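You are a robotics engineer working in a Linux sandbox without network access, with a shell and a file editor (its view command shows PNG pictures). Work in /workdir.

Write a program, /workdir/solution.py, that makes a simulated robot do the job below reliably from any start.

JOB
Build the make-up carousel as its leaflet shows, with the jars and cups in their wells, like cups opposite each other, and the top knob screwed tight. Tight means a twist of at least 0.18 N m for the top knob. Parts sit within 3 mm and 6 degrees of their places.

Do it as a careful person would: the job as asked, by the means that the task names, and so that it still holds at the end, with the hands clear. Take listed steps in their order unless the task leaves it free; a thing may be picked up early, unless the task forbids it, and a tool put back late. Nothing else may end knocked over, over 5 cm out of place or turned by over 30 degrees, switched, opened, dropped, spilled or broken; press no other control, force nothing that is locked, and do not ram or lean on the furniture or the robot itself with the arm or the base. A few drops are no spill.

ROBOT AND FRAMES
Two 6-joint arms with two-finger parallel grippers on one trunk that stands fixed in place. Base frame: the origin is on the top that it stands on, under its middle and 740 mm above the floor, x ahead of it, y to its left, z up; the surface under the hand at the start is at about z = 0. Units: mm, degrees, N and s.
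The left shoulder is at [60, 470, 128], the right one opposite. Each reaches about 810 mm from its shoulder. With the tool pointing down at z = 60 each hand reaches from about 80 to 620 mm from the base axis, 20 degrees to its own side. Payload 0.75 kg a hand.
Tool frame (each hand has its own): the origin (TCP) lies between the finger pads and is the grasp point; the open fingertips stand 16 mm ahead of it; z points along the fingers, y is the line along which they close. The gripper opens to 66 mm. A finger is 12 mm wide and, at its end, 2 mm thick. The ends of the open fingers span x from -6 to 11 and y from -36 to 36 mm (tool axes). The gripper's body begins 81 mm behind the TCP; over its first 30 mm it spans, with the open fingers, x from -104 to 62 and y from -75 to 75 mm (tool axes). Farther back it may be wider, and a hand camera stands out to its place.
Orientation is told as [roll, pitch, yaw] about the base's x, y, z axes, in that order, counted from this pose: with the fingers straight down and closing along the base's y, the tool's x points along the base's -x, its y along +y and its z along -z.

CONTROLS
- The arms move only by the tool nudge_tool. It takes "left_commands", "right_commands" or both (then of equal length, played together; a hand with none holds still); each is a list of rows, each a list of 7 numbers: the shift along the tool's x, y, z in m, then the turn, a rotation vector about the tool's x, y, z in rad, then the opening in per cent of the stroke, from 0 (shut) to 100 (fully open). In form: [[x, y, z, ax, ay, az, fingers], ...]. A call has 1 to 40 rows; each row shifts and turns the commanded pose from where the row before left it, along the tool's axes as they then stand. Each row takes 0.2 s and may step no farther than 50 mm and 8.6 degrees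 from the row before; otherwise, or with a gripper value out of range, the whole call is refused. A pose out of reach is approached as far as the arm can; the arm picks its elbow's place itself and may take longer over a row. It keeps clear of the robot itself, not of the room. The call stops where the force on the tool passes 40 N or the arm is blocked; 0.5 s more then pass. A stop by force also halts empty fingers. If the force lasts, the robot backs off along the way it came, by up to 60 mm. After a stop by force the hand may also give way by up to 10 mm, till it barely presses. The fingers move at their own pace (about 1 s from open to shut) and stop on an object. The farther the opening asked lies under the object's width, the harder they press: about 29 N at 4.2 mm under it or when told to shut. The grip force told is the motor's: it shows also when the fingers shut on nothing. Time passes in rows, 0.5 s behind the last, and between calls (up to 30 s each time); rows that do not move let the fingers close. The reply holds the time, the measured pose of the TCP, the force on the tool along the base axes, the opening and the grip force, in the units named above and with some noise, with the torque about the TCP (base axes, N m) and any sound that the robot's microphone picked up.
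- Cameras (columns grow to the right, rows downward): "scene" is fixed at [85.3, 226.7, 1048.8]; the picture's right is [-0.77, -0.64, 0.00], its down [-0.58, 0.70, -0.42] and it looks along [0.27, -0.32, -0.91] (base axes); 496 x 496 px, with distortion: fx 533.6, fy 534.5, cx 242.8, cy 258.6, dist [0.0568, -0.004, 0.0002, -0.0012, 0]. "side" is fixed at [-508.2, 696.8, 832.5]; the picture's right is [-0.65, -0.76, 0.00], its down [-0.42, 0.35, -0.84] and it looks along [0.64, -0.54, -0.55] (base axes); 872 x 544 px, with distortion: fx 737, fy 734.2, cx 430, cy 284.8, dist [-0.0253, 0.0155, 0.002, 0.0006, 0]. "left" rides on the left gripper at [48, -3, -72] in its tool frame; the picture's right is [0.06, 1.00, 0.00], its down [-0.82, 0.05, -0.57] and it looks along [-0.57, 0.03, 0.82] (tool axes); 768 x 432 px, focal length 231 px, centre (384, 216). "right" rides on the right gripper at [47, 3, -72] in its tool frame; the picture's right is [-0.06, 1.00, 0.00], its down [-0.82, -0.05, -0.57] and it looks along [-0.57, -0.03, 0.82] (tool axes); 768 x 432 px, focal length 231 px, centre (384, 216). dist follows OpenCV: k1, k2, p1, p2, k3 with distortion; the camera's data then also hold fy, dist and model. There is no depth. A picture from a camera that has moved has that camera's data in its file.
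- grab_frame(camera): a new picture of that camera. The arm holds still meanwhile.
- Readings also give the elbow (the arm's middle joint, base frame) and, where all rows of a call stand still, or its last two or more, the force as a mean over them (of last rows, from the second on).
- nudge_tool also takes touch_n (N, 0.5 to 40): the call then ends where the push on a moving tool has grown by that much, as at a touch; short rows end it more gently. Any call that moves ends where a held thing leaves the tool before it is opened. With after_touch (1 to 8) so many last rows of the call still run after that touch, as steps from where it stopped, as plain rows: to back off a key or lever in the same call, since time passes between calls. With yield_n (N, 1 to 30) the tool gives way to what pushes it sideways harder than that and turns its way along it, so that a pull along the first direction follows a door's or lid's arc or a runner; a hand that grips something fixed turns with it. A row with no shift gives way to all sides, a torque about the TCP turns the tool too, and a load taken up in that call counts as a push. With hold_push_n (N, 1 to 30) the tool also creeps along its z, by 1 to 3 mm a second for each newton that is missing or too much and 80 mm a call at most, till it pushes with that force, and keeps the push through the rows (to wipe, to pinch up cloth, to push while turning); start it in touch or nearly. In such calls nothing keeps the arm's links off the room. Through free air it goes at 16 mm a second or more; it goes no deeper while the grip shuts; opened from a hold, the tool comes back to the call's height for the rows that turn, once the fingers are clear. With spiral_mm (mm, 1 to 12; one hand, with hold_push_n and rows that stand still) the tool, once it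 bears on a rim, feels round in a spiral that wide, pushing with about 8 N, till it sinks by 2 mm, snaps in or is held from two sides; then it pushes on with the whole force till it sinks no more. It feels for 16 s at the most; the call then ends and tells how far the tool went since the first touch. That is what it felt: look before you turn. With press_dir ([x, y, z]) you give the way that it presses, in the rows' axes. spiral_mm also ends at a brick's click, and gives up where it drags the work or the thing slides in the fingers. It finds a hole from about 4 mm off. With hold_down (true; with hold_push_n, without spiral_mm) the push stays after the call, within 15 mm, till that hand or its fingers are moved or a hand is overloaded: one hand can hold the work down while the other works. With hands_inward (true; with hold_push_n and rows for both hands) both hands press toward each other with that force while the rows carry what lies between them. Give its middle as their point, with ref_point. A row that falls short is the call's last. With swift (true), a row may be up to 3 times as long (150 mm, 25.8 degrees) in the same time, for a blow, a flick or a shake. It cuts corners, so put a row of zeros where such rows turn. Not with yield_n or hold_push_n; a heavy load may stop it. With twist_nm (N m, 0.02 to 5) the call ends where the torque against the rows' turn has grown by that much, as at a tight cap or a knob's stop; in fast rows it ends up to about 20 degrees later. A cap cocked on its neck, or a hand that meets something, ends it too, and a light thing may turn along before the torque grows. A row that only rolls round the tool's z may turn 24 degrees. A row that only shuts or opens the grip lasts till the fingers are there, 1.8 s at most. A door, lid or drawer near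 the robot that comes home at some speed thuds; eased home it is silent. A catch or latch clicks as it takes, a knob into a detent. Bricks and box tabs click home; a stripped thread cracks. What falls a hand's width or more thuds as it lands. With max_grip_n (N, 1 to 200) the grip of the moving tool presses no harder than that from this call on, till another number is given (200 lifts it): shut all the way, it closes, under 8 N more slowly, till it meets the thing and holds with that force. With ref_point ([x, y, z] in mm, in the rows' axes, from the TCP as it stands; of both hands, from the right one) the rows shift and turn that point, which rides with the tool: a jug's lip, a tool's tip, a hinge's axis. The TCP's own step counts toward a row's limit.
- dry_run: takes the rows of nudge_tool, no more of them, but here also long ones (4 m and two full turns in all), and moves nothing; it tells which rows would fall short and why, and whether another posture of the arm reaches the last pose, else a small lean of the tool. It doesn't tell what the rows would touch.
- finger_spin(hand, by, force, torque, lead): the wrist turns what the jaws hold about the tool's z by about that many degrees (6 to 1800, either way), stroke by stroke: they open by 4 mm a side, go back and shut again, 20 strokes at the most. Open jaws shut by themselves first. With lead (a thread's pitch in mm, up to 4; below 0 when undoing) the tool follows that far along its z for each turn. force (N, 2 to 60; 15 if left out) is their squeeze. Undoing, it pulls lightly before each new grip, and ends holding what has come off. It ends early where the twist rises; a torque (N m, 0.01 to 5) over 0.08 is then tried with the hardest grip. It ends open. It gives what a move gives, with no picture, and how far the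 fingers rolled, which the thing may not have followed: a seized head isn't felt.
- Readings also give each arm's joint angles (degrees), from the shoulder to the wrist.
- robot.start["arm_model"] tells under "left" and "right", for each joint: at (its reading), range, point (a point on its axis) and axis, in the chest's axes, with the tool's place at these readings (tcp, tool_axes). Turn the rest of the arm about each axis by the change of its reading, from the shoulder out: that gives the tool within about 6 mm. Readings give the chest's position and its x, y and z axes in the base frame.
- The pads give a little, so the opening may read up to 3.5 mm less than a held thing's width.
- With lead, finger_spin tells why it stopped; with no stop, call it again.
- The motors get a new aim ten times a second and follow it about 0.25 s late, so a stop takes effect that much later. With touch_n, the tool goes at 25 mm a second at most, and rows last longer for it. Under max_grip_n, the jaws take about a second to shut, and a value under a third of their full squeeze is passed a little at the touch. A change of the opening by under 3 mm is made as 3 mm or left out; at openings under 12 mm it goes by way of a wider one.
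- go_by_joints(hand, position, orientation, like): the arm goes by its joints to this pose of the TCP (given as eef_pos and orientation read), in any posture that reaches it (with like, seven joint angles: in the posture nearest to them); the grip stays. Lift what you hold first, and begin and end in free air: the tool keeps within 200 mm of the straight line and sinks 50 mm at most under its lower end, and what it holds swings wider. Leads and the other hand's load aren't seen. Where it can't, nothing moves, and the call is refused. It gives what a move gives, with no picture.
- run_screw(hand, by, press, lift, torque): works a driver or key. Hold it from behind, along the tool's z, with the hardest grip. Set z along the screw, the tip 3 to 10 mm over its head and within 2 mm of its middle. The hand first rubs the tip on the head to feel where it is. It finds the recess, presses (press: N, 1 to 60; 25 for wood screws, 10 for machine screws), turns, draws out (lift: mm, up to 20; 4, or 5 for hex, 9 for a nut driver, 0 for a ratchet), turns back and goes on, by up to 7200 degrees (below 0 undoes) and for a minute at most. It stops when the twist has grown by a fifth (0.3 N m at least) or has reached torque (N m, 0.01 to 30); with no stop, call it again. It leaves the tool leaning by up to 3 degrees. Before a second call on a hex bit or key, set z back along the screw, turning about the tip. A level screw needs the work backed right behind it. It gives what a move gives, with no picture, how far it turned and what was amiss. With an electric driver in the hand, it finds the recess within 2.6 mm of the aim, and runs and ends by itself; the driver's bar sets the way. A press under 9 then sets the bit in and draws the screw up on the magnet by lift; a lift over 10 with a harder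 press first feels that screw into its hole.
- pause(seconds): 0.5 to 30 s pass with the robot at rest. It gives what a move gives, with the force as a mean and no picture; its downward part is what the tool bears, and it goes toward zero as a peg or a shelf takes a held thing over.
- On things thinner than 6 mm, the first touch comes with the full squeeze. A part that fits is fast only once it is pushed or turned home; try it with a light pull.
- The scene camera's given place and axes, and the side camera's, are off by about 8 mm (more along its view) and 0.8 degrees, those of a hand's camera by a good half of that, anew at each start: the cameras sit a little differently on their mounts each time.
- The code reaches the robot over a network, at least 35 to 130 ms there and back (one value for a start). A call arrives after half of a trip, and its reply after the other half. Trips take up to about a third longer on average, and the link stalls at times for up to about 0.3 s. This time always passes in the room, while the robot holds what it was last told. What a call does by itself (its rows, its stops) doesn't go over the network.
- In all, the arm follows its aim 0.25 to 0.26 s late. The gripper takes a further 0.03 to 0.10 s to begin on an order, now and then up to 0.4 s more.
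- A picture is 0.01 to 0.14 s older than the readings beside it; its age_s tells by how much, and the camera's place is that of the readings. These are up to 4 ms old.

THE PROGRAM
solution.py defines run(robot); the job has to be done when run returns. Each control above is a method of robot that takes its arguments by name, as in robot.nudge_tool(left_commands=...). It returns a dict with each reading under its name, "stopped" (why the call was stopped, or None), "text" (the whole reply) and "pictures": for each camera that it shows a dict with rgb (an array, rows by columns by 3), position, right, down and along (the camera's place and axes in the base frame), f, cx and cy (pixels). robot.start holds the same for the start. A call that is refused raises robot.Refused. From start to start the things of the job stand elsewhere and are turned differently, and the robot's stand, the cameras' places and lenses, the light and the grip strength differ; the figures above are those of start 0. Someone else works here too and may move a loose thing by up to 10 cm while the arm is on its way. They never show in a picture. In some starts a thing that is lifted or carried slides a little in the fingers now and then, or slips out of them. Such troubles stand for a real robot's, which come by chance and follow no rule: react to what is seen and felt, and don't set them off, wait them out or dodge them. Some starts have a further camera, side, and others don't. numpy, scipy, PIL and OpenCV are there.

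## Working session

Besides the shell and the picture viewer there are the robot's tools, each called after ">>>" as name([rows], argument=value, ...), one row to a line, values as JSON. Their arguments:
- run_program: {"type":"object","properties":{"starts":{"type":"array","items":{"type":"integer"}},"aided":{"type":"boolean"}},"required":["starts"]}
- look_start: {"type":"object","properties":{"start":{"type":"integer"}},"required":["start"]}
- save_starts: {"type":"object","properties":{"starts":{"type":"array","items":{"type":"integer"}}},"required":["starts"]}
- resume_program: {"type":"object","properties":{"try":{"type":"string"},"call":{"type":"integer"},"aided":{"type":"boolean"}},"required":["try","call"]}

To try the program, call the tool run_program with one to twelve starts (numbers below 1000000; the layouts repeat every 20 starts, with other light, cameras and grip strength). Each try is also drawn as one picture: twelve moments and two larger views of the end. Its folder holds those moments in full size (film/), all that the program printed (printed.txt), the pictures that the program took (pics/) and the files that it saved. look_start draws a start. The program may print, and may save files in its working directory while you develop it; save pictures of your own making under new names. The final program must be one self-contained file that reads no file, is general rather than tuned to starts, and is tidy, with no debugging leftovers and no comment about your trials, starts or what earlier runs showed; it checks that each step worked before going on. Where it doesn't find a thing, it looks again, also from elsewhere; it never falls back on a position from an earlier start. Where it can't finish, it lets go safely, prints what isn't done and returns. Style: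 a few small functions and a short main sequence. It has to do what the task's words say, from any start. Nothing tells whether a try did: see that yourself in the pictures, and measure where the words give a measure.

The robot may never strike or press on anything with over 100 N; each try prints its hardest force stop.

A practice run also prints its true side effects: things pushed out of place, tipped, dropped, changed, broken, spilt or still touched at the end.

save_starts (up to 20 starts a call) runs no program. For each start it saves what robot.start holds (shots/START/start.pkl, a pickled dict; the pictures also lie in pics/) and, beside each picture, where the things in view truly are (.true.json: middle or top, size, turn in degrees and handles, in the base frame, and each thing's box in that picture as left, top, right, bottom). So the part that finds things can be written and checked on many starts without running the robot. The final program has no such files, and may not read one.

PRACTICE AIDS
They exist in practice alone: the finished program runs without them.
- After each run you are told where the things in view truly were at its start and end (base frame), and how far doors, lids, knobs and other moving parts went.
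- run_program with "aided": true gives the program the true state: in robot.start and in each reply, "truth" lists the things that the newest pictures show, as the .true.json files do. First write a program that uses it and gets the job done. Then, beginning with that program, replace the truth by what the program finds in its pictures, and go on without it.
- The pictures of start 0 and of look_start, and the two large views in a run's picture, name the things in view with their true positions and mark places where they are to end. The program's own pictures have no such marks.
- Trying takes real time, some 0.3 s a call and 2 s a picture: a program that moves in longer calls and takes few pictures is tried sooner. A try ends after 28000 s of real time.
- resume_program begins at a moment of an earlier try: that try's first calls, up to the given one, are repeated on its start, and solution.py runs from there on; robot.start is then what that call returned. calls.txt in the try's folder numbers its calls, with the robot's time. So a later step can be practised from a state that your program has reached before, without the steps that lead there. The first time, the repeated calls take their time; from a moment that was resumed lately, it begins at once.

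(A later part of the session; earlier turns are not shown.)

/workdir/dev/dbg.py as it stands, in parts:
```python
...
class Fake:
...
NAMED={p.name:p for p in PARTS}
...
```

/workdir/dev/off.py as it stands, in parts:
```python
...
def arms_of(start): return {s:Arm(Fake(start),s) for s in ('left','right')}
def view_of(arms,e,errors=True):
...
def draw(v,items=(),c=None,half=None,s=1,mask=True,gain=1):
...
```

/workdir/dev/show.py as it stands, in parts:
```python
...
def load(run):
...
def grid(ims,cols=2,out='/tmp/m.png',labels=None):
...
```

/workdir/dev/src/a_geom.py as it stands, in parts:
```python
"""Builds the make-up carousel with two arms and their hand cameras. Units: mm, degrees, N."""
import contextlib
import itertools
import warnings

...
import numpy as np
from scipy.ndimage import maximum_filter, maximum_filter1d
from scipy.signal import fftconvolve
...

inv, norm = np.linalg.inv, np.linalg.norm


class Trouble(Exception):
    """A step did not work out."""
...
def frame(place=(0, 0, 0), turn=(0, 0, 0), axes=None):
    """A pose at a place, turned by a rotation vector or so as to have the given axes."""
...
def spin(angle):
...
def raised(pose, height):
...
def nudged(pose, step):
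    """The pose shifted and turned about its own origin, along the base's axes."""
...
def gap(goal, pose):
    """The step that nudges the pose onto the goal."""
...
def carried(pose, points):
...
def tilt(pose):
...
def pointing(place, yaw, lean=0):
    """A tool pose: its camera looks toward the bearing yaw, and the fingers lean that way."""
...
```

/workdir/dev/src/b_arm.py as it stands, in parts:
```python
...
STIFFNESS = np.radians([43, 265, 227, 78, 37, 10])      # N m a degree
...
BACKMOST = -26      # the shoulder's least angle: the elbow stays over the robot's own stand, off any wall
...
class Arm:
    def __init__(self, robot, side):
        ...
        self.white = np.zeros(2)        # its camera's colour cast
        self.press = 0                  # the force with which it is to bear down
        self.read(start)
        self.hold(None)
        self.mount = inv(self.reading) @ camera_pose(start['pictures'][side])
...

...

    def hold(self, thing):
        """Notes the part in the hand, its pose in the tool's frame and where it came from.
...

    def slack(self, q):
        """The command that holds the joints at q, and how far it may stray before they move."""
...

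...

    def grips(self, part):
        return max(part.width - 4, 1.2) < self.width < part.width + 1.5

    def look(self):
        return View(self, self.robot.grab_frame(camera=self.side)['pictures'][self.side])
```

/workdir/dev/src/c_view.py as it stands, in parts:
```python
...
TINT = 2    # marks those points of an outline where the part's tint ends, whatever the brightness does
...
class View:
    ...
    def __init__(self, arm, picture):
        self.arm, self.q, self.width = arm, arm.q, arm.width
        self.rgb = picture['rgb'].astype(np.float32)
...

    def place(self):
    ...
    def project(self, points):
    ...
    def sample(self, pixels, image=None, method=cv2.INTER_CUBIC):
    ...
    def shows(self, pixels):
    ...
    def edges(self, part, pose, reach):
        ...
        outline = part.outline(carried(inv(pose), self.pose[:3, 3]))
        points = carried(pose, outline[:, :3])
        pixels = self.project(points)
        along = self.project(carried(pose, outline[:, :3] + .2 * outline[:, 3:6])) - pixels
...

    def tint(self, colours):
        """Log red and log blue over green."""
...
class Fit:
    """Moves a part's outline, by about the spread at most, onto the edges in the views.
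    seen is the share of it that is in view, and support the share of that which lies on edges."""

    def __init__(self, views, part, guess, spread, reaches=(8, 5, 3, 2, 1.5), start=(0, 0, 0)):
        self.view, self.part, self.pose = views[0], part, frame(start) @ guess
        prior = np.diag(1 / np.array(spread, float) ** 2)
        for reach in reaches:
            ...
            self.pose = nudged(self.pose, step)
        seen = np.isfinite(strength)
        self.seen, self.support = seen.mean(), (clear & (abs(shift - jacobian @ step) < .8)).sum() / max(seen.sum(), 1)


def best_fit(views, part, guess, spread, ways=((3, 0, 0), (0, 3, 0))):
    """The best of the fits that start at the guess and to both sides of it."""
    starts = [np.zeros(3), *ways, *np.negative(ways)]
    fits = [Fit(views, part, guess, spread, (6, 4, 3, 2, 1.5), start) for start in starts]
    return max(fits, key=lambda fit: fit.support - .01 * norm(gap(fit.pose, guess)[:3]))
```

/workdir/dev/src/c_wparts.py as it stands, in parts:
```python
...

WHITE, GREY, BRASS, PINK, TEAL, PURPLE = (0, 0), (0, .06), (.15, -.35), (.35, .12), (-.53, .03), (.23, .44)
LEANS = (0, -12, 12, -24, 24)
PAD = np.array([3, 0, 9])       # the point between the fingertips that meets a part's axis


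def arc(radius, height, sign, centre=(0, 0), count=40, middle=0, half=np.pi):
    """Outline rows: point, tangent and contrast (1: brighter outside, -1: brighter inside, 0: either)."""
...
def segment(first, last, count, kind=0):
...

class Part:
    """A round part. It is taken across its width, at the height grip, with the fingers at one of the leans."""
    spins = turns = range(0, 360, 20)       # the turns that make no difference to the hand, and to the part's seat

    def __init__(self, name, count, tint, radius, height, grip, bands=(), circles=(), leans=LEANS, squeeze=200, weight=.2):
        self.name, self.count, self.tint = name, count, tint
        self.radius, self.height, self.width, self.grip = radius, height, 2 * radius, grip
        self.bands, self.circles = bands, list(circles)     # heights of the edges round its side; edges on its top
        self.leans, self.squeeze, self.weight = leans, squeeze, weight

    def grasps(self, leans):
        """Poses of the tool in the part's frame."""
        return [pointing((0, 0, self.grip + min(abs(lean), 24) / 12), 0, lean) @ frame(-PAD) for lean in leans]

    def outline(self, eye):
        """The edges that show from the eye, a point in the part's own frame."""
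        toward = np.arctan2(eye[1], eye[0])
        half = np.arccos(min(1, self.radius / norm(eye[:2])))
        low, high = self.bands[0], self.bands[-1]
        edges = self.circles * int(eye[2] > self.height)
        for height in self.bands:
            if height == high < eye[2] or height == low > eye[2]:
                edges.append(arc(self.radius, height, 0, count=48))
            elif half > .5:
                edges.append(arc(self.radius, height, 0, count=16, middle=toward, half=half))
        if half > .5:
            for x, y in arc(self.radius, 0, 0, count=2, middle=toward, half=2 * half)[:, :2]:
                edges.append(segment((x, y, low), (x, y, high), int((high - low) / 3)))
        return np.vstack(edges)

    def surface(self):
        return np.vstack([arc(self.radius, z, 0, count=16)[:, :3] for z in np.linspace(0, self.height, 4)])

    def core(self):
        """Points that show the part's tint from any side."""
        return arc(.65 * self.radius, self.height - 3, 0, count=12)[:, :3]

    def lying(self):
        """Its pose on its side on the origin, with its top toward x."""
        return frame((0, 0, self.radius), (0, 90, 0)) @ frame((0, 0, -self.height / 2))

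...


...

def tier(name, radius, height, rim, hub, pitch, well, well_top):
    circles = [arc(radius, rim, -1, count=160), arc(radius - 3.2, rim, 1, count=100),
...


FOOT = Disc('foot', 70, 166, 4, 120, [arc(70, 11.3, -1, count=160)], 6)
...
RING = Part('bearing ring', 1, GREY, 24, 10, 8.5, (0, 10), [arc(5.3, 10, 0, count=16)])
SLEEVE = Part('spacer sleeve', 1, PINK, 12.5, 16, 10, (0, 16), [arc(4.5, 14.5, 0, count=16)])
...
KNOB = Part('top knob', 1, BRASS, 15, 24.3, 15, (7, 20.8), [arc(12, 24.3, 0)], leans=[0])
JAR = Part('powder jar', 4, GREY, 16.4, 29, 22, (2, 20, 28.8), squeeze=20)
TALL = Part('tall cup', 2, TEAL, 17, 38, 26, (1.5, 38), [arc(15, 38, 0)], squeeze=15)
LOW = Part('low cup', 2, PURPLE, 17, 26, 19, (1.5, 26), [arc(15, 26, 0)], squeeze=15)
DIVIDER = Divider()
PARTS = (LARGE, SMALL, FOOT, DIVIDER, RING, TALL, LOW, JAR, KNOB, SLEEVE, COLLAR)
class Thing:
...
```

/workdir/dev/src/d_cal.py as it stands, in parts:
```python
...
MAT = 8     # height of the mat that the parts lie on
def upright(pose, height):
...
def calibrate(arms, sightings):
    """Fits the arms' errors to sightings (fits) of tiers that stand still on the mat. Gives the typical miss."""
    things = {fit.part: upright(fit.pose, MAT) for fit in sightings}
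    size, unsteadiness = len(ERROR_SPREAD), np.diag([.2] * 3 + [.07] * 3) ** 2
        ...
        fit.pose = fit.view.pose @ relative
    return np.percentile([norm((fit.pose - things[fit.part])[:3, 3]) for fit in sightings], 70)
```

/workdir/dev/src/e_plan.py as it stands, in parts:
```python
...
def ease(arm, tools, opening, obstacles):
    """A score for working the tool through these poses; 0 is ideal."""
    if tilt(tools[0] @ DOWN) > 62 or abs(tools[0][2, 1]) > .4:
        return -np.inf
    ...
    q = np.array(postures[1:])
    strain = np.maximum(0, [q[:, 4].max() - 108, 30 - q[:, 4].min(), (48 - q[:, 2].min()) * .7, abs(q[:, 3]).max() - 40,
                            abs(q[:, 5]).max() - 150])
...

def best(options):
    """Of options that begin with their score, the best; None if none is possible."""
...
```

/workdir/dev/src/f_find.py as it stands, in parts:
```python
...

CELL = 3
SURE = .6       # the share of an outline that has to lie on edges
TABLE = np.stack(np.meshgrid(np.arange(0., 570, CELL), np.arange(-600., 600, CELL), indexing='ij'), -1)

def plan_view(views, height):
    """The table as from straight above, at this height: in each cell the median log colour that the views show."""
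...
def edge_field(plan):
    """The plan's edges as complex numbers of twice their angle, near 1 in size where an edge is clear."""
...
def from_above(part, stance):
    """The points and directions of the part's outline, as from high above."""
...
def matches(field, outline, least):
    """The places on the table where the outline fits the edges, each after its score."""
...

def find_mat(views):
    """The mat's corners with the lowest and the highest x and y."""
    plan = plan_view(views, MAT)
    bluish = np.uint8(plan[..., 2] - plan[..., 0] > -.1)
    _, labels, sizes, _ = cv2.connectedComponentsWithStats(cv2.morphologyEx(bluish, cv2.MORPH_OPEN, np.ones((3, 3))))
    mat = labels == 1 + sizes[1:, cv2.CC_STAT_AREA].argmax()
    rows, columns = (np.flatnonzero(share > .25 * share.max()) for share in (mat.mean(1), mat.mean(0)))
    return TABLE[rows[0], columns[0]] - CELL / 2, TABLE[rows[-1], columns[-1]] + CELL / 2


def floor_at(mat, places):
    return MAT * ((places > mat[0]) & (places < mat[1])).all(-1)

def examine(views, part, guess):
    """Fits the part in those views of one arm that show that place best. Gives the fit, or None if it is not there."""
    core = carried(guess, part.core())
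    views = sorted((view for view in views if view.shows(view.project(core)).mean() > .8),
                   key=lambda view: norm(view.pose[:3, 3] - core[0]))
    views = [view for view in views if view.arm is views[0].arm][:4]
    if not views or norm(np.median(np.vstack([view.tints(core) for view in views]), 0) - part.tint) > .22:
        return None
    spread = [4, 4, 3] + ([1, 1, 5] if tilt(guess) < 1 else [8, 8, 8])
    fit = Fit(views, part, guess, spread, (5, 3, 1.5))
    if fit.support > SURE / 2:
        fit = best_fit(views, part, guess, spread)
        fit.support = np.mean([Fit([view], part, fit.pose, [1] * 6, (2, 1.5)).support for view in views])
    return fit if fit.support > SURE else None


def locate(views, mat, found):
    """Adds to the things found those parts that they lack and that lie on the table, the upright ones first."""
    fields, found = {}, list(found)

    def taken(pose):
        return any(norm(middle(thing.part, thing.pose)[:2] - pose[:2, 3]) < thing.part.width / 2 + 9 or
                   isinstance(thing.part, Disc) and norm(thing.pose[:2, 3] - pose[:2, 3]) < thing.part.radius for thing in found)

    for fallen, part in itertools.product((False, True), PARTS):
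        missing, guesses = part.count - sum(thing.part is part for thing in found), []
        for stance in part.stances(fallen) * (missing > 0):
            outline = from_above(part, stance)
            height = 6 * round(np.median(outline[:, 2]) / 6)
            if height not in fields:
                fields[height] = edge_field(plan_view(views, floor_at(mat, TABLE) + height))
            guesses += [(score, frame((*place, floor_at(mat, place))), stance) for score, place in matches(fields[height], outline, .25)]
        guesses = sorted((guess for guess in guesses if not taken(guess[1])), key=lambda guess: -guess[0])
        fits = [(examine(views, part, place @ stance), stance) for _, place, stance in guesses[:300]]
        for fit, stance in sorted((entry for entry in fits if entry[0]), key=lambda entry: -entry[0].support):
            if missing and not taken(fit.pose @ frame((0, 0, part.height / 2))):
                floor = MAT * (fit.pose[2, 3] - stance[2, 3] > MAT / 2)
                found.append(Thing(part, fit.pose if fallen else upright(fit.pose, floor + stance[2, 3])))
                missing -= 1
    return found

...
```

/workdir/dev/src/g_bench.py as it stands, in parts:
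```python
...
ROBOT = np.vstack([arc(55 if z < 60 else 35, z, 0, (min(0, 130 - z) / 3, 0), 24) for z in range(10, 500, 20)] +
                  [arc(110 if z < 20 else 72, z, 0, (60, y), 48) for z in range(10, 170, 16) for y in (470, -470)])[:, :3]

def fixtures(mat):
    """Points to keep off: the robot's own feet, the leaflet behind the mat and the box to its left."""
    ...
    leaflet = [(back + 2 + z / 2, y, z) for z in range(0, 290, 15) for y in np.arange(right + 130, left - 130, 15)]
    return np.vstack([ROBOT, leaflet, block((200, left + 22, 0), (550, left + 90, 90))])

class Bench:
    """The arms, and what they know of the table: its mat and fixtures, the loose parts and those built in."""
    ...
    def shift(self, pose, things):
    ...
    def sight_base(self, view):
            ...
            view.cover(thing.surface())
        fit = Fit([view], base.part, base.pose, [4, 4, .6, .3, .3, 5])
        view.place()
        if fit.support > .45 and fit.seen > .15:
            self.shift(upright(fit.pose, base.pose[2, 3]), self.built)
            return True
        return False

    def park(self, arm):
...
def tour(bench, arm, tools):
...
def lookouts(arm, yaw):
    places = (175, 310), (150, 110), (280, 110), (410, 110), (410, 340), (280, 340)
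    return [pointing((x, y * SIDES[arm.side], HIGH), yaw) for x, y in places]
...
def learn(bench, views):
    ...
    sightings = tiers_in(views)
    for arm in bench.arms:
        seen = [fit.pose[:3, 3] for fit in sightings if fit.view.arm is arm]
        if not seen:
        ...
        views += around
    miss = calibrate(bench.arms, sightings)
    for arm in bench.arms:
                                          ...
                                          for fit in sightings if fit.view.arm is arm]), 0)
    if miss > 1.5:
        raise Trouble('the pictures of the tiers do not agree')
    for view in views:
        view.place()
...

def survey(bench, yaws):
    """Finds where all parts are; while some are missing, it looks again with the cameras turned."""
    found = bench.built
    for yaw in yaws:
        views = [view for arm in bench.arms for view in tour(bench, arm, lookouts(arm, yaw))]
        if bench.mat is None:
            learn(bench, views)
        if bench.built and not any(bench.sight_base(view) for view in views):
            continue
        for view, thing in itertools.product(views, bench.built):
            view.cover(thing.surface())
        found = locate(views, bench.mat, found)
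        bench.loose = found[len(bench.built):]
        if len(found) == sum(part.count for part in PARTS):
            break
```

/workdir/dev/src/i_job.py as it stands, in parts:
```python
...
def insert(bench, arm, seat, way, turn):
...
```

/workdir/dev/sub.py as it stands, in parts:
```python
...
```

```bash
cd /workdir/dev; cp -r src src_bak4; cat > p1.py <<'EOF'
from sub import *
# ---- arm
between('src/b_arm.py','    def hold(self, thing):','    def slack(','''    def hold(self, thing, grasp=None):
        """Notes the part in the hand, its pose in the tool's frame and where it came from.
        Stretched out under a heavy one, the shoulder is too weak to rise, so it is not asked to."""
        self.part, self.held, self.source = (thing.part, inv(self.pose) @ thing.pose, thing.pose) if thing else (None,) * 3
        self.limits[0, 1] = BACKMOST
        if thing:
            self.held[1, 3] -= carried(self.held @ grasp, PAD)[1]     # the fingers centre it
            if (self.q - self.slack(self.q)[0])[1] * STIFFNESS[1] > 8:
                self.limits[0, 1] = self.q[1]

''')
between('src/b_arm.py','    def grips(self, part):','    def look(','''    def grips(self, width=None):
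        """Whether the fingers are shut on a thing of that width, or on the held one."""
        width = width or self.part.span(inv(self.held))
        return max(width - 4, 1.2) < self.width < width + 2.5

''')
sub('src/b_arm.py','''        self.press = 0                  # the force with which it is to bear down
''','''        self.press = 0                  # the force with which it is to bear down
        self.shunned = []               # poses at which the present step has failed
''')
# ---- view
sub('src/c_view.py','self.arm, self.q, self.width = arm, arm.q, arm.width','self.arm, self.q, self.width, self.held = arm, arm.q, arm.width, arm.part')
sub('src/c_view.py','''        points = carried(pose, outline[:, :3])
''','''        if part is not self.held and tilt(pose) < 20:
            outline = outline[outline[:, 2] >= part.sunk]
        points = carried(pose, outline[:, :3])
''')
between('src/c_view.py','    def __init__(self, views, part, guess, spread, reaches','        prior = np.diag','''    def __init__(self, views, part, guess, spread, reaches=(8, 5, 3, 2, 1.5), start=np.zeros(6)):
        self.view, self.part, self.pose = views[0], part, nudged(guess, start)
''')
between('src/c_view.py','        seen = np.isfinite(strength)',None,'''        seen = np.isfinite(strength)
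        self.seen, self.support = seen.mean(), (clear & (abs(shift - jacobian @ step) < .8)).sum() / max(seen.sum(), 1)
        self.evidence = (self.support - .5) * seen.sum()


def likeliest(fits, guess):
    return max(fits, key=lambda fit: fit.support - .01 * norm(gap(fit.pose, guess)[:3]))


def best_fit(views, part, guess, spread, ways=(3 * X, 3 * Y)):
    """The best of the fits that start at the guess and to both sides of it."""
    starts = [np.zeros(6), *ways, *np.negative(ways)]
    return likeliest([Fit(views, part, guess, spread, (6, 4, 3, 2, 1.5), start) for start in starts], guess)

''')
sub('src/c_view.py','''and support the share of that which lies on edges."""''','''support the share of that which lies on edges,
    and evidence weighs the points that do against those that do not."""''')
sub('src/a_geom.py','''inv, norm = np.linalg.inv, np.linalg.norm
''','''inv, norm = np.linalg.inv, np.linalg.norm
X, Y, YAW = np.eye(6)[[0, 1, 5]]        # steps of a pose
''')
# ---- parts
sub('src/c_wparts.py','''WHITE, GREY, BRASS, PINK, TEAL, PURPLE = (0, 0), (0, .06), (.15, -.35), (.35, .12), (-.53, .03), (.23, .44)''',
'''WHITE, GREY, BROWN, BRASS = (0, 0), (0, .06), (.45, -.4), (.15, -.35)
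PINK, TEAL, PURPLE = (.35, .12), (-.53, .03), (.23, .44)''')
between('src/c_wparts.py','class Part:','def tier(','''class Part:
    """A round part. It is taken across its width, at the height grip, with the fingers at one of the leans."""
    spins = turns = range(0, 360, 20)       # the turns that make no difference to the hand, and to the part's seat

    def __init__(self, name, count, tint, radius, height, grip, bands=(), circles=(), leans=LEANS, squeeze=200, weight=.2,
                 sunk=0, underside=None):
        self.name, self.count, self.tint, self.underside = name, count, tint, underside or tint
        self.radius, self.height, self.width, self.grip = radius, height, 2 * radius, grip
        self.bands, self.circles = bands, list(circles)     # heights of the edges round its side; edges on its top
        self.sunk = sunk                                    # how much of it a well or a slot hides
        self.leans, self.squeeze, self.weight = leans, squeeze, weight

    def grasps(self, leans):
        """Poses of the tool in the part's frame."""
        return [pointing((0, 0, self.grip + min(abs(lean), 24) / 12), 0, lean) @ frame(-PAD) for lean in leans]

    def span(self, grasp):
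        return self.width

    def outline(self, eye):
        """The edges that show from the eye, a point in the part's own frame."""
        toward = np.arctan2(eye[1], eye[0])
        half = np.arccos(min(1, self.radius / norm(eye[:2])))
        low, high = self.bands[0], self.bands[-1]
        edges = self.circles * int(eye[2] > self.height)
        for height in self.bands:
            if height == high < eye[2] or height == low > eye[2]:
                edges.append(arc(self.radius, height, 0, count=48))
            elif half > .5:
                edges.append(arc(self.radius, height, 0, count=16, middle=toward, half=half))
        if half > .5:
            for x, y in arc(self.radius, 0, 0, count=2, middle=toward, half=2 * half)[:, :2]:
                edges.append(segment((x, y, low), (x, y, high), int((high - low) / 3)))
        return np.vstack(edges or [arc(self.radius, high, 0)])

    def surface(self):
        return np.vstack([arc(self.radius, z, 0, count=16)[:, :3] for z in np.linspace(0, self.height, 4)])

    def core(self):
        """Points that show the part's tint from any side."""
        return arc(.65 * self.radius, self.height - 3, 0, count=12)[:, :3]

    def shown_tint(self, pose):
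        return self.tint if tilt(pose) < 135 else self.underside

    def resting(self, turn, yaw=0):
        """Its pose when it is tipped by that turn and rests on the origin."""
        pose = spin(yaw) @ frame(turn=turn) @ frame((0, 0, -self.height / 2))
        return raised(pose, -carried(pose, self.surface())[:, 2].min())

    def stances(self, fallen):
        """Poses in which it may rest on the origin: upright or upside down; if fallen, also askew or on its side."""
        standing = [np.eye(4)] + [self.resting((0, 180, 0))] * (self.height > 20)
        askew = [self.resting((0, 18, 0), yaw) for yaw in range(0, 360, 90)]
        lying = [self.resting((0, 90, 0), yaw) for yaw in range(0, 360, 15) if self.height > self.radius]
        return standing + (askew + lying) * fallen


class Disc(Part):
    """A wide, white part with a stem in its middle, by which it is taken."""

    def __init__(self, name, radius, height, stem, grip, circles, weight):
        super().__init__(name, 1, WHITE, radius, height, grip, circles=circles, leans=[0], weight=weight)
        self.width = 2 * stem
        if len(circles) > 1:
            self.turns = range(0, 360, 90)

    def outline(self, eye):
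        return np.vstack(self.circles)

    def core(self):
        return arc(.65 * self.radius, 6, 0, count=12)[:, :3]

    def stances(self, fallen):
        tips = [(0, 0, 0)] + [(8, 0, 0), (-8, 0, 0), (0, 8, 0), (0, -8, 0)] * fallen
        return [self.resting(tip, yaw) for tip in tips for yaw in range(0, 90 if len(self.circles) > 1 else 1, 10)]

    def surface(self):
        stem = [arc(self.width / 2, z, 0, count=6)[:, :3] for z in np.linspace(self.height, 20, self.height // 8)]
        return np.vstack(stem + [arc(self.radius, z, 0, count=48)[:, :3] for z in (0, self.circles[0][0, 2])])


class Divider(Part):
    """A plate. It is taken by its faces; lying flat, by its long edges with a corner of the fingertips."""
    spins = turns = (0, 180)

    def __init__(self):
        super().__init__('divider', 4, PINK, 35.7, 40, 31, leans=(-10, 0, 10, 20), sunk=14)
        self.width = 4

    def grasps(self, leans):
        faces = [frame((10, 0, self.grip), (0, lean, 0)) @ pointing((0, 0, 0), yaw) @ frame(-PAD) for yaw in (0, 180) for lean in leans]
        edges = [pointing((-16 * np.cos(np.radians(yaw)), 0, -1), yaw, lean) @ frame(-CORNER) for yaw in (0, 180) for lean in (35, 45)]
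        return faces + [inv(self.resting((90, 0, 0))) @ grasp for grasp in edges if max(leans) > 90]

    def span(self, grasp):
        return self.height if abs(grasp[2, 1]) > .7 else self.width

    def outline(self, eye):
        centre, half = np.array([0, 0, self.height / 2]), np.array([self.radius, self.width / 2, self.height / 2])
        near, facing = half * np.where(eye < centre, -1, 1), abs(eye - centre) > half + (6.3, 13, 6)
        edges = []
        for along, count in enumerate((20, 3 if facing[1] else 10, 15)):
            for signs in itertools.product((1, -1), repeat=2):
                faces = (np.insert(signs, along, 0) > 0) & facing
                if faces.any():
                    ends = [centre + near * np.insert(signs, along, end) for end in (1, -1)]
                    edges.append(segment(*ends, count, TINT * (along == 1 and faces.sum() == 1)))
        return np.vstack(edges or [segment(centre + near, centre - near, 10)])

    def core(self):
        return segment((-30, 0, 37), (30, 0, 37), 12)[:, :3]

    def stances(self, fallen):
        yaws = range(0, 180, 10)
        if not fallen:
            return [raised(spin(yaw), 3) for yaw in yaws]
        return [self.resting(turn, yaw) for turn in [(0, 90, 0)] + [(roll, 0, 0) for roll in range(-60, 91, 30)] for yaw in yaws]

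    def surface(self):
        return np.array(list(itertools.product(np.linspace(-1, 1, 9) * self.radius, (-2, 2), (0, 20, 40))))


''')
sub('src/c_wparts.py','''that meets a part's axis
''','''that meets a part's axis
CORNER = np.array([9, 0, 16])   # the fingertips' corner on the camera's side
''')
sub('src/c_wparts.py',"(2, 20, 28.8), squeeze=20)","(2, 20, 28.8), squeeze=20, sunk=7, underside=BROWN)")
sub('src/c_wparts.py',"[arc(15, 38, 0)], squeeze=15)","[arc(15, 38, 0)], squeeze=15, sunk=7)")
sub('src/c_wparts.py',"[arc(15, 26, 0)], squeeze=15)","[arc(15, 26, 0)], squeeze=15, sunk=7)")
# ---- calibration
sub('src/d_cal.py','Gives the typical miss."""','''
    Gives the tiers' poses and the typical miss."""''')
sub('src/d_cal.py','on the mat. \n','on the mat.\n')
sub('src/d_cal.py','    return np.percentile(','    return things, np.percentile(')
# ---- planning
sub('src/e_plan.py','abs(tools[0][2, 1]) > .4','abs(tools[0][2, 1]) > .72')
between('src/e_plan.py','    strain = np.maximum','def best(','''    strain = np.maximum(0, [q[:, 4].max() - 108, 30 - q[:, 4].min(), (48 - q[:, 2].min()) * .7, (q[:, 2].max() - 140) * 4,
                            abs(q[:, 3]).max() - 40, abs(q[:, 5]).max() - 150])
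    failures = sum(norm(step[:3]) < 50 and norm(step[3:]) < 20 for step in (gap(tools[0], pose) for pose in arm.shunned))
    return 40 / 12 - 40 / room - strain.sum() / 2 - abs(q[0, 5]) / 200 - 30 * abs(tools[0][2, 1]) - 8 * failures


''')
EOF
python3 p1.py; python3 - <<'EOF'
import json,glob
d=json.load(open('/workdir/shots/0/pics/000_scene.true.json'))
for t in d['things']: print({k:v for k,v in t.items() if k!='box'})
EOF
```

```text
{'name': 'carousel foot', 'centre': [415.0, -115.0, 91.0], 'size': [140.0, 140.0, 166.0], 'yaw': -16.0, 'tilt': 0, 'foot_top_z': [8.0, 174.0]}
{'name': 'bearing ring', 'centre': [364.0, 297.0, 13.0], 'size': [48.0, 48.0, 10.0], 'yaw': -159.0, 'tilt': 0, 'foot_top_z': [8.0, 18.0]}
{'name': 'spacer sleeve', 'centre': [482.0, 331.0, 16.0], 'size': [25.0, 25.0, 16.0], 'yaw': 93.0, 'tilt': 0, 'foot_top_z': [8.0, 24.0]}
{'name': 'collar', 'centre': [272.0, -23.0, 13.0], 'size': [24.0, 24.0, 9.0], 'yaw': -90.0, 'tilt': 0, 'foot_top_z': [8.0, 17.0]}
{'name': 'large tier', 'centre': [425.0, 140.0, 39.0], 'size': [180.0, 180.0, 62.0], 'yaw': -90.0, 'tilt': 0, 'foot_top_z': [8.0, 70.0]}
{'name': 'small tier', 'centre': [440.0, -285.0, 29.0], 'size': [136.0, 136.0, 42.0], 'yaw': -90.0, 'tilt': 0, 'foot_top_z': [8.0, 50.0]}
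{'name': 'divider', 'centre': [365.0, -435.0, 31.0], 'size': [72.0, 4.0, 40.0], 'yaw': -90.0, 'tilt': 0, 'foot_top_z': [11.0, 51.0]}
{'name': 'powder jar', 'centre': [294.0, 40.0, 23.0], 'size': [33.0, 33.0, 29.0], 'yaw': 21.0, 'tilt': 0, 'foot_top_z': [8.0, 37.0]}
{'name': 'tall cup', 'centre': [290.0, -215.0, 27.0], 'size': [34.0, 34.0, 38.0], 'yaw': -90.0, 'tilt': 0, 'foot_top_z': [8.0, 46.0]}
{'name': 'divider', 'centre': [410.0, -435.0, 31.0], 'size': [72.0, 4.0, 40.0], 'yaw': -90.0, 'tilt': 0, 'foot_top_z': [11.0, 51.0]}
{'name': 'powder jar', 'centre': [280.0, 110.0, 23.0], 'size': [33.0, 33.0, 29.0], 'yaw': -90.0, 'tilt': 0, 'foot_top_z': [8.0, 37.0]}
{'name': 'low cup', 'centre': [283.0, -78.0, 21.0], 'size': [34.0, 34.0, 26.0], 'yaw': -113.0, 'tilt': 0, 'foot_top_z': [8.0, 34.0]}
{'name': 'divider', 'centre': [455.0, -435.0, 31.0], 'size': [72.0, 4.0, 40.0], 'yaw': -90.0, 'tilt': 0, 'foot_top_z': [11.0, 51.0]}
{'name': 'powder jar', 'centre': [361.0, 13.0, 23.0], 'size': [33.0, 33.0, 29.0], 'yaw': -52.0, 'tilt': 0, 'foot_top_z': [8.0, 37.0]}
{'name': 'tall cup', 'centre': [233.0, -485.0, 24.0], 'size': [34.0, 34.0, 38.0], 'yaw': -35.0, 'tilt': 22, 'foot_top_z': [-3.0, 50.0]}
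{'name': 'divider', 'centre': [500.0, -435.0, 31.0], 'size': [72.0, 4.0, 40.0], 'yaw': -90.0, 'tilt': 0, 'foot_top_z': [11.0, 51.0]}
```

```bash
cd /workdir/dev; cat > p2.py <<'EOF'
from sub import *
sub('src/a_geom.py','import contextlib\n','import contextlib\nimport functools\n')
sub('src/c_wparts.py','''    def surface(self):
        return carried(self.pose, self.part.surface())''','''    def surface(self):
        return carried(self.pose, self.part.surface())

    def middle(self):
        return carried(self.pose, (0, 0, self.part.height / 2))''')
between('src/f_find.py','def find_mat(','def floor_at','''def find_mat(views):
    """The mat's corners with the lowest and the highest x and y."""
    plan = plan_view(views, MAT)
    bluish = np.nan_to_num(np.sign(plan[..., 2] - plan[..., 0] + .1))
    share = uniform_filter(bluish, MAT_SIZE // CELL, mode='constant')
    middle = TABLE[np.unravel_index(share.argmax(), share.shape)]
    return middle - MAT_SIZE / 2, middle + MAT_SIZE / 2


''')
sub('src/a_geom.py','maximum_filter, maximum_filter1d','maximum_filter, maximum_filter1d, uniform_filter')
sub('src/f_find.py','CELL = 3\n','CELL = 3\nMAT_SIZE = np.array([279, 837])\n')
between('src/f_find.py','def examine(',None,'''def examine(views, part, guess):
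    """Fits the part in those views of one arm that show that place best. Gives the fit, or None if it is not there."""
    core = carried(guess, part.core())
    views = sorted((view for view in views if view.shows(view.project(core)).mean() > .8),
                   key=lambda view: norm(view.pose[:3, 3] - core[0]))
    views = [view for view in views if view.arm is views[0].arm][:4]
    if not views or norm(np.median(np.vstack([view.tints(core) for view in views]), 0) - part.shown_tint(guess)) > .22:
        return None
    spread = [4, 4, 4] + ([1, 1, 5] if tilt(guess) % 180 < 1 else [8, 8, 8])
    if Fit(views, part, guess, spread, (5, 3, 1.5)).support < SURE / 2:
        return None
    fit = best_fit(views, part, guess, spread)
    singles = [Fit([view], part, fit.pose, [1] * 6, (2, 1.5)) for view in views]
    fit.support, fit.evidence = np.mean([(single.support, single.evidence) for single in singles], 0)
    return fit if fit.support > SURE else None


def guesses(plan_at, mat, part, fallen):
    """Poses in which the part's outline and tint suit the plans, the best first. If fallen, it may lie on other things."""
    @functools.cache
    def field_at(height):
        plan = plan_at(height)
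        tints = plan[..., ::2] - plan[..., 1:2]
        return edge_field(plan) * maximum_filter(np.minimum(*(norm(tints - tint, axis=2) for tint in (part.tint, part.underside))) < .25, 5)

    poses = []
    for stance, lift in itertools.product(part.stances(fallen), range(0, 165 if fallen else 1, 12)):
        outline = from_above(part, stance)
        field = field_at(lift + 6 * round(np.median(outline[:, 2]) / 6))
        poses += [(score, frame((*place, floor_at(mat, place) + lift)) @ stance) for score, place in matches(field, outline, .25)]
    return [pose for _, pose in sorted(poses, key=lambda entry: -entry[0])]


def locate(views, mat, fixtures, found):
    """Adds to the things found those parts that they lack: first the ones that stand on the table, then the fallen ones."""
    found, barred = list(found), KDTree(fixtures[:, :2])
    plan_at = functools.cache(lambda height: plan_view(views, floor_at(mat, TABLE) + height))

    def vacant(pose):
        point = Thing(part, pose).middle()
        discs = [thing for thing in found if isinstance(thing.part, Disc) and not fallen]
        return (barred.query(point[:2])[0] > 10 and all(norm(thing.middle() - point) > 20 for thing in found) and
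                all(norm(thing.pose[:2, 3] - point[:2]) > thing.part.radius for thing in discs))

    def missing():
        return part.count > sum(thing.part is part for thing in found)

    for fallen, part in itertools.product((False, True), PARTS):
        poses = itertools.islice(filter(vacant, guesses(plan_at, mat, part, fallen) if missing() else []), 300)
        for fit in sorted(filter(None, (examine(views, part, pose) for pose in poses)), key=lambda fit: -fit.evidence):
            if missing() and vacant(fit.pose):
                floor = part.stances(False)[0][2, 3]
                floor += MAT * (fit.pose[2, 3] - floor > MAT / 2)
                found.append(Thing(part, fit.pose if fallen or tilt(fit.pose) > 90 else upright(fit.pose, floor)))
    return found
''')
# ---- bench
sub('src/g_bench.py','arc(110 if z < 20 else 72, z','arc(110 if z < 20 else 90, z')
sub('src/g_bench.py','(550, left + 90, 90)','(550, left + 200, 90)')
sub('src/g_bench.py','''        fit = Fit([view], base.part, base.pose, [4, 4, .6, .3, .3, 5])
        view.place()
        if fit.support > .45 and fit.seen > .15:
            self.shift(upright(fit.pose, base.pose[2, 3]), self.built)
            return True
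        return False
''','''        fit = best_fit([view], base.part, base.pose, [4, 4, .6, .3, .3, 5], (5 * X, 5 * Y, 8 * YAW))
        view.place()
        if fit.support > .38 and fit.seen > .15:
            self.shift(upright(fit.pose, base.pose[2, 3]), self.built)
            return True
        return False

    def seek_base(self, views):
        """Measures the build's place anew when it may have been pushed or turned."""
        base = self.base
        field = edge_field(plan_view(views, base.pose[2, 3] + 12))
        steps = [np.r_[place - base.pose[:2, 3], 0, 0, 0, turn] for _, place in matches(field, arc(base.part.radius, 0, 0, count=90), .25)
                 for turn in range(-40, 41, 10)]
        fits = [fit for step in steps if norm(step[:2]) < 120 and (fit := examine(views, base.part, nudged(base.pose, step)))]
        if fits:
            self.shift(upright(max(fits, key=lambda fit: fit.support).pose, base.pose[2, 3]), self.built)
''')
sub('src/g_bench.py','places = (175, 310), (150, 110), (280, 110)','places = (175, 310), (150, 110), (135, -10), (280, 110)')
between('src/g_bench.py','    miss = calibrate(','    for arm in bench.arms:\n        arm.white','''    tiers, _ = calibrate(bench.arms, sightings)
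    for view in views:
        view.place()
    fits = [best_fit([view], part, pose, [8, 8, 2, .7, .7, 2], (6 * X, 6 * Y, 12 * Y)) for view in views for part, pose in tiers.items()]
    sightings = [fit for fit in fits if fit.support > .6 and fit.seen > .45]
    if any(sum(fit.view.arm is arm for fit in sightings) < 4 for arm in bench.arms) or calibrate(bench.arms, sightings)[1] > 1.5:
        raise Trouble('the pictures of the tiers do not agree')
''')
sub('src/g_bench.py','''    if miss > 1.5:
        raise Trouble('the pictures of the tiers do not agree')
''','')
between('src/g_bench.py','def survey(',None,'''def survey(bench, yaws):
    """Finds where all parts are; while some are missing, it looks again with the cameras turned."""
    found = bench.built
    for yaw in yaws:
        views = [view for arm in bench.arms for view in tour(bench, arm, lookouts(arm, yaw))]
        if bench.mat is None:
            learn(bench, views)
        if bench.built:
            bench.seek_base(views)
        found = locate(views, bench.mat, bench.fixtures, found)
        bench.loose = found[len(bench.built):]
        if len(found) == sum(part.count for part in PARTS):
            break
''')
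EOF
python3 p2.py; cat > t40.py <<'EOF'
"""offline surveys: t40.py run... ; reruns locate on every survey of the run"""
import sys,off
from off import *
G=off.__dict__; G['say']=lambda *a:None
def surveys(D):
    E=[e for e in D['log'] if e['kind']=='pic']; out=[]; cur=[]
    for e in E:
        if e['tag']=='survey' and (not cur or e['call']-cur[-1]['call']<16): cur.append(e)
        else:
            if cur: out.append(cur)
            cur=[e] if e['tag']=='survey' else []
    if cur: out.append(cur)
    return out
def short(t): return '%s(%d,%d,%.0f%s)'%(t.part.name.split()[-1 if t.part in(KNOB,SLEEVE,FOOT,RING,JAR) else 0][:3],*t.pose[:3,3],'/%d'%tilt(t.pose) if tilt(t.pose)>1 else '')
def setup(run,k,n=24):
    D=load(run); A=arms_of(D['start']); S=surveys(D)[k][:n]
    white={e['side']:e['white'] for e in D['log'] if e['kind']=='pic'}
    V=[view_of(A,dict(e,white=white[e['side']])) for e in S]
    c=[c for c in D['check'] if c['call']<=S[0]['call']][-1]; mat=[c['mat'] for c in D['check'] if c['mat'] is not None]
    b=Bench(Fake(D['start'])); b.arms=list(A.values()); b.mat=find_mat(V) if k==0 or not mat else mat[0]; b.fixtures=fixtures(b.mat); b.built=[Thing(NAMED[n],p) for n,p in c['built']]
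    return D,V,b
if __name__=='__main__':
  for a in sys.argv[1:]:
    run,ks=a.split(':')
    for k in map(int,ks.split(',')):
        D,V,b=setup(run,k,24 if k==0 else 12); t=time.time()
        if b.built: p=b.base.pose; b.seek_base(V); print('  base',gap(b.base.pose,p),round(time.time()-t))
        F=locate(V,b.mat,b.fixtures,b.built); print(run,k,len(V),*b.mat,round(time.time()-t),'s',len(F),*map(short,F[len(b.built):]),flush=True)
EOF
cat > t41.py <<'EOF'
from t40 import *
D,V,b=setup('026_start10',1,12)
P=frame((285,410,8))@JAR.resting((0,180,0))
for v in V:
    c=carried(P,JAR.core())
    if v.shows(v.project(c)).mean()>.8: print(np.median(v.tints(c),0).round(2).tolist(), np.median(v.tints(carried(frame((150,300,0)),JAR.core()*[1,1,0])),0).round(2).tolist())
V=sorted((v for v in V if v.shows(v.project(c)).mean()>.8),key=lambda v:norm(v.pose[:3,3]-c[0]))[:4]
f=best_fit(V,JAR,P,[8,8,4,1,1,5],(6*X,6*Y)); print(f.pose[:3,3],f.support)
grid([draw(v,[(JAR.outline(carried(inv(f.pose),v.pose[:3,3])),f.pose)],(285,410,20),45,3,mask=False) for v in V],4)
EOF
python3 t41.py
```

```text
[-0.08, 0.1] [0.1, -0.16]
[-0.07, 0.09] [nan, nan]
[-0.08, 0.11] [nan, nan]
[281.1 406.1  39.2] 0.18055555555555555
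numpy/_core/fromnumeric.py:3860: RuntimeWarning: Mean of empty slice.
  return _methods._mean(a, axis=axis, dtype=dtype,
numpy/_core/_methods.py:136: RuntimeWarning: invalid value encountered in divide
  ret = um.true_divide(
```

View /tmp/m.png

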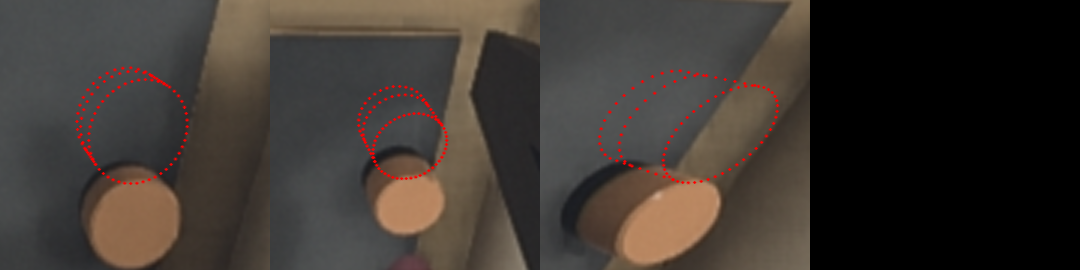

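```bash
cd /workdir/dev; cat > t41.py <<'EOF'
from t40 import *
D,V,b=setup('026_start10',1,12)
P=frame((258,408,8))@JAR.resting((0,180,0)); c=carried(P,JAR.core())
V=sorted((v for v in V if v.shows(v.project(c)).mean()>.8),key=lambda v:norm(v.pose[:3,3]-c[0]))[:4]
f=best_fit(V,JAR,P,[8,8,4,1,1,5],(6*X,6*Y)); print(f.pose[:3,3],f.support)
c=carried(f.pose,JAR.core())
for v in V: print(np.median(v.tints(c),0).round(2).tolist(),np.median(v.tints(carried(f.pose,JAR.core()*[1,1,0])),0).round(2).tolist(), np.median(v.tints(carried(f.pose,JAR.core()*[1,1,.5])),0).round(2).tolist())
v=V[0]
for p in ((215,380,0),(235,420,0),(300,445,0)): print('wood',np.median(v.tints(carried(frame(p),JAR.core()*[.3,.3,0])),0).round(2).tolist())
EOF
python3 t41.py 2>&1 | tail -12
```

```text
[256.4 407.3  38.8] 0.18861209964412812
[-0.08, 0.1] [-0.08, 0.1] [-0.09, 0.09]
[-0.07, 0.1] [-0.07, 0.09] [-0.07, 0.1]
[-0.06, 0.08] [0.08, -0.11] [-0.04, 0.06]
wood [0.09, -0.17]
wood [0.09, -0.15]
wood [0.09, -0.07]
```

```bash
cd /workdir/dev; cat > t41.py <<'EOF'
from t40 import *
D,V,b=setup('026_start10',1,12)
P=frame((285,410,8))@JAR.resting((0,180,0)); c=carried(P,JAR.core())
V=sorted((v for v in V if v.shows(v.project(c)).mean()>.8),key=lambda v:norm(v.pose[:3,3]-c[0]))[:4]
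for v,u in zip(V,((135,220),(140,203),(131,220))):
    px=v.project(np.array([285,410,20.]))+np.array(u)/3-45; r=v.pose[:3,:3]@np.r_[(px-v.middle)/v.focal,1]; o=v.pose[:3,3]
    print(o,[ (o+r*(z-o[2])/r[2])[:2] for z in (29,37)])
    print(v.tint(v.sample(px[None]))[0].round(2).tolist())
EOF
python3 t41.py 2>&1 | tail -12
```

```text
[234.  339.8 285.3] [array([312.7, 414. ]), array([310.3, 411.7])]
[0.25, -0.22]
[134.  302.1 287.4] [array([316.8, 415.1]), array([311.2, 411.6])]
[0.26, -0.21]
[235.1 110.6 286.8] [array([313.9, 420.9]), array([311.4, 411.3])]
[0.25, -0.23]
```

```bash
cd /workdir/dev; sed -i 's/(0, .06), (.45, -.4), (.15, -.35)/(0, .06), (.27, -.24), (.15, -.35)/' src/c_wparts.py; (timeout 550 python3 t40.py 026_start10:1,2,3,4,5,0 026_start22:0 026_start14:0 > /tmp/a.txt 2>&1 &  timeout 550 python3 t40.py 026_start4:2,3,4,5,6,7,0 026_start17:0,1 > /tmp/b.txt 2>&1; wait); cat /tmp/a.txt /tmp/b.txt | cut -c1-520
```

```text
  base [0.3 0.2 0.  0.  0.  0.2] 2
026_start10 1 12 [ 241.5 -403.5] [520.5 433.5] 12 s 19 sma(429,-204,8) tal(270,-239,8) tal(168,-301,0) low(287,-339,8) low(286,-183,8) jar(312,412,38/179) kno(268,-48,8) sle(377,431,8) col(322,-130,8)
Traceback (most recent call last):
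  File "/workdir/dev/t40.py", line 26, in <module>
    D,V,b=setup(run,k,24 if k==0 else 12); t=time.time()
          ~~~~~^^^^^^^^^^^^^^^^^^^^^^^^^^
  File "/workdir/dev/t40.py", line 16, in setup
    D=load(run); A=arms_of(D['start']); S=surveys(D)[k][:n]
                                          ~~~~~~~~~~^^^
IndexError: list index out of range
  base [ 0.2 -0.2  0.   0.   0.  -0.1] 1
026_start4 2 12 [ 241.5 -403.5] [520.5 433.5] 41 s 19 sma(435,-184,8) div(450,-334,11) div(494,-334,11) tal(114,-327,0) tal(309,-132,8) low(292,-228,8) low(274,-365,8) jar(282,376,8) jar(273,17,8) jar(276,274,8) jar(276,209,8) kno(286,-75,8) sle(476,404,8) col(268,76,8) div(395,-352,22/90)
  base [ 0.  -0.5  0.   0.   0.   0.1] 1
026_start4 3 12 [ 241.5 -403.5] [520.5 433.5] 34 s 19 sma(435,-184,8) tal(114,-327,0) tal(309,-132,8) low(292,-228,8) low(274,-365,8) jar(282,376,8) jar(276,274,8) jar(274,17,8) jar(276,209,8) kno(286,-75,8) sle(476,404,8) col(268,76,8) div(395,-352,22/90)
  base [-0.2 -1.8  0.   0.   0.   0.2] 1
026_start4 4 12 [ 241.5 -403.5] [520.5 433.5] 32 s 19 sma(434,-185,8) tal(308,-133,8) tal(114,-326,0) low(292,-228,8) low(274,-365,8) jar(282,376,8) jar(274,17,8) jar(276,209,8) jar(276,274,8) kno(285,-76,8) sle(476,404,8) col(268,76,8) div(435,-349,21/87)
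  base [-0.  -0.7  0.   0.   0.   0. ] 1
026_start4 5 12 [ 241.5 -403.5] [520.5 433.5] 32 s 19 sma(435,-184,8) tal(113,-327,0) tal(309,-132,8) low(274,-366,8) low(292,-228,8) jar(277,274,8) jar(282,376,8) jar(274,17,8) jar(276,209,8) kno(286,-75,8) sle(476,404,8) col(268,76,8) div(395,-352,22/90)
  base [ 0.3 -0.5  0.   0.   0.  -0. ] 1
026_start4 6 12 [ 241.5 -403.5] [520.5 433.5] 38 s 19 sma(435,-185,8) tal(310,-132,8) low(274,-366,8) low(292,-228,8) jar(276,274,8) jar(274,17,8) jar(282,376,8) jar(276,209,8) kno(285,-75,8) sle(475,404,8) col(268,77,8) div(395,-352,22/90) tal(105,-326,5/14)
Traceback (most recent call last):
  File "/workdir/dev/t40.py", line 26, in <module>
    D,V,b=setup(run,k,24 if k==0 else 12); t=time.time()
          ~~~~~^^^^^^^^^^^^^^^^^^^^^^^^^^
  File "/workdir/dev/t40.py", line 16, in setup
    D=load(run); A=arms_of(D['start']); S=surveys(D)[k][:n]
                                          ~~~~~~~~~~^^^
IndexError: list index out of range
```

```bash
cd /workdir/dev; python3 - <<'EOF'
from sub import *
sub('t40.py',"    if cur: out.append(cur)\n    return out","    if cur: out.append(cur)\n    res=[out[0][:n0]]; out[0]=out[0][n0:]\n    return res+[s[i:i+n] for s in out for i in range(0,len(s),n)]")
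sub('t40.py',"def surveys(D):\n","def surveys(D):\n    n=D.get('per',12); n0=n+12\n")
sub('t40.py',"D,V,b=setup(run,k,24 if k==0 else 12)","D,V,b=setup(run,k,99)")
EOF
cat > t42.py <<'EOF'
from t40 import *
run,k,name=sys.argv[1],int(sys.argv[2]),sys.argv[3]; part=NAMED[name]
D,V,b=setup(run,k,99); R=[]
_ex=G['examine']
def ex(views,p,g):
    f=_ex(views,p,g)
    if f and p is part: R.append(f)
    return f
G['examine']=ex
F=locate(V,b.mat,b.fixtures,b.built); R.sort(key=lambda f:-f.evidence); U=[]
for f in R:
    if all(norm(Thing(part,f.pose).middle()-Thing(part,g.pose).middle())>4 or abs(tilt(f.pose)-tilt(g.pose))>15 for g in U): U.append(f)
for f in U[:14]: print(short(Thing(part,f.pose)),round(f.support,2),round(f.evidence,1))
ims=[]
for f in [f for f in U if tilt(f.pose)>5][:3]:
    c=carried(f.pose,part.core()); W=sorted((v for v in V if v.shows(v.project(c)).mean()>.8),key=lambda v:norm(v.pose[:3,3]-c[0])); W=[v for v in W if v.arm is W[0].arm][:4]
    ims+=[draw(v,[(part.outline(carried(inv(f.pose),v.pose[:3,3])),f.pose)],Thing(part,f.pose).middle(),55,2.5,mask=False) for v in W]+[np.zeros((5,5,3),np.uint8)]*(4-len(W))
if ims: grid(ims,4)
EOF
python3 t42.py 026_start4 4 divider
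```

```text
div(435,-348,21/87) 0.89 44.0
div(200,-33,8) 0.85 23.0
div(97,-51,49/91) 0.78 21.0
div(119,-23,-4) 0.83 17.5
```

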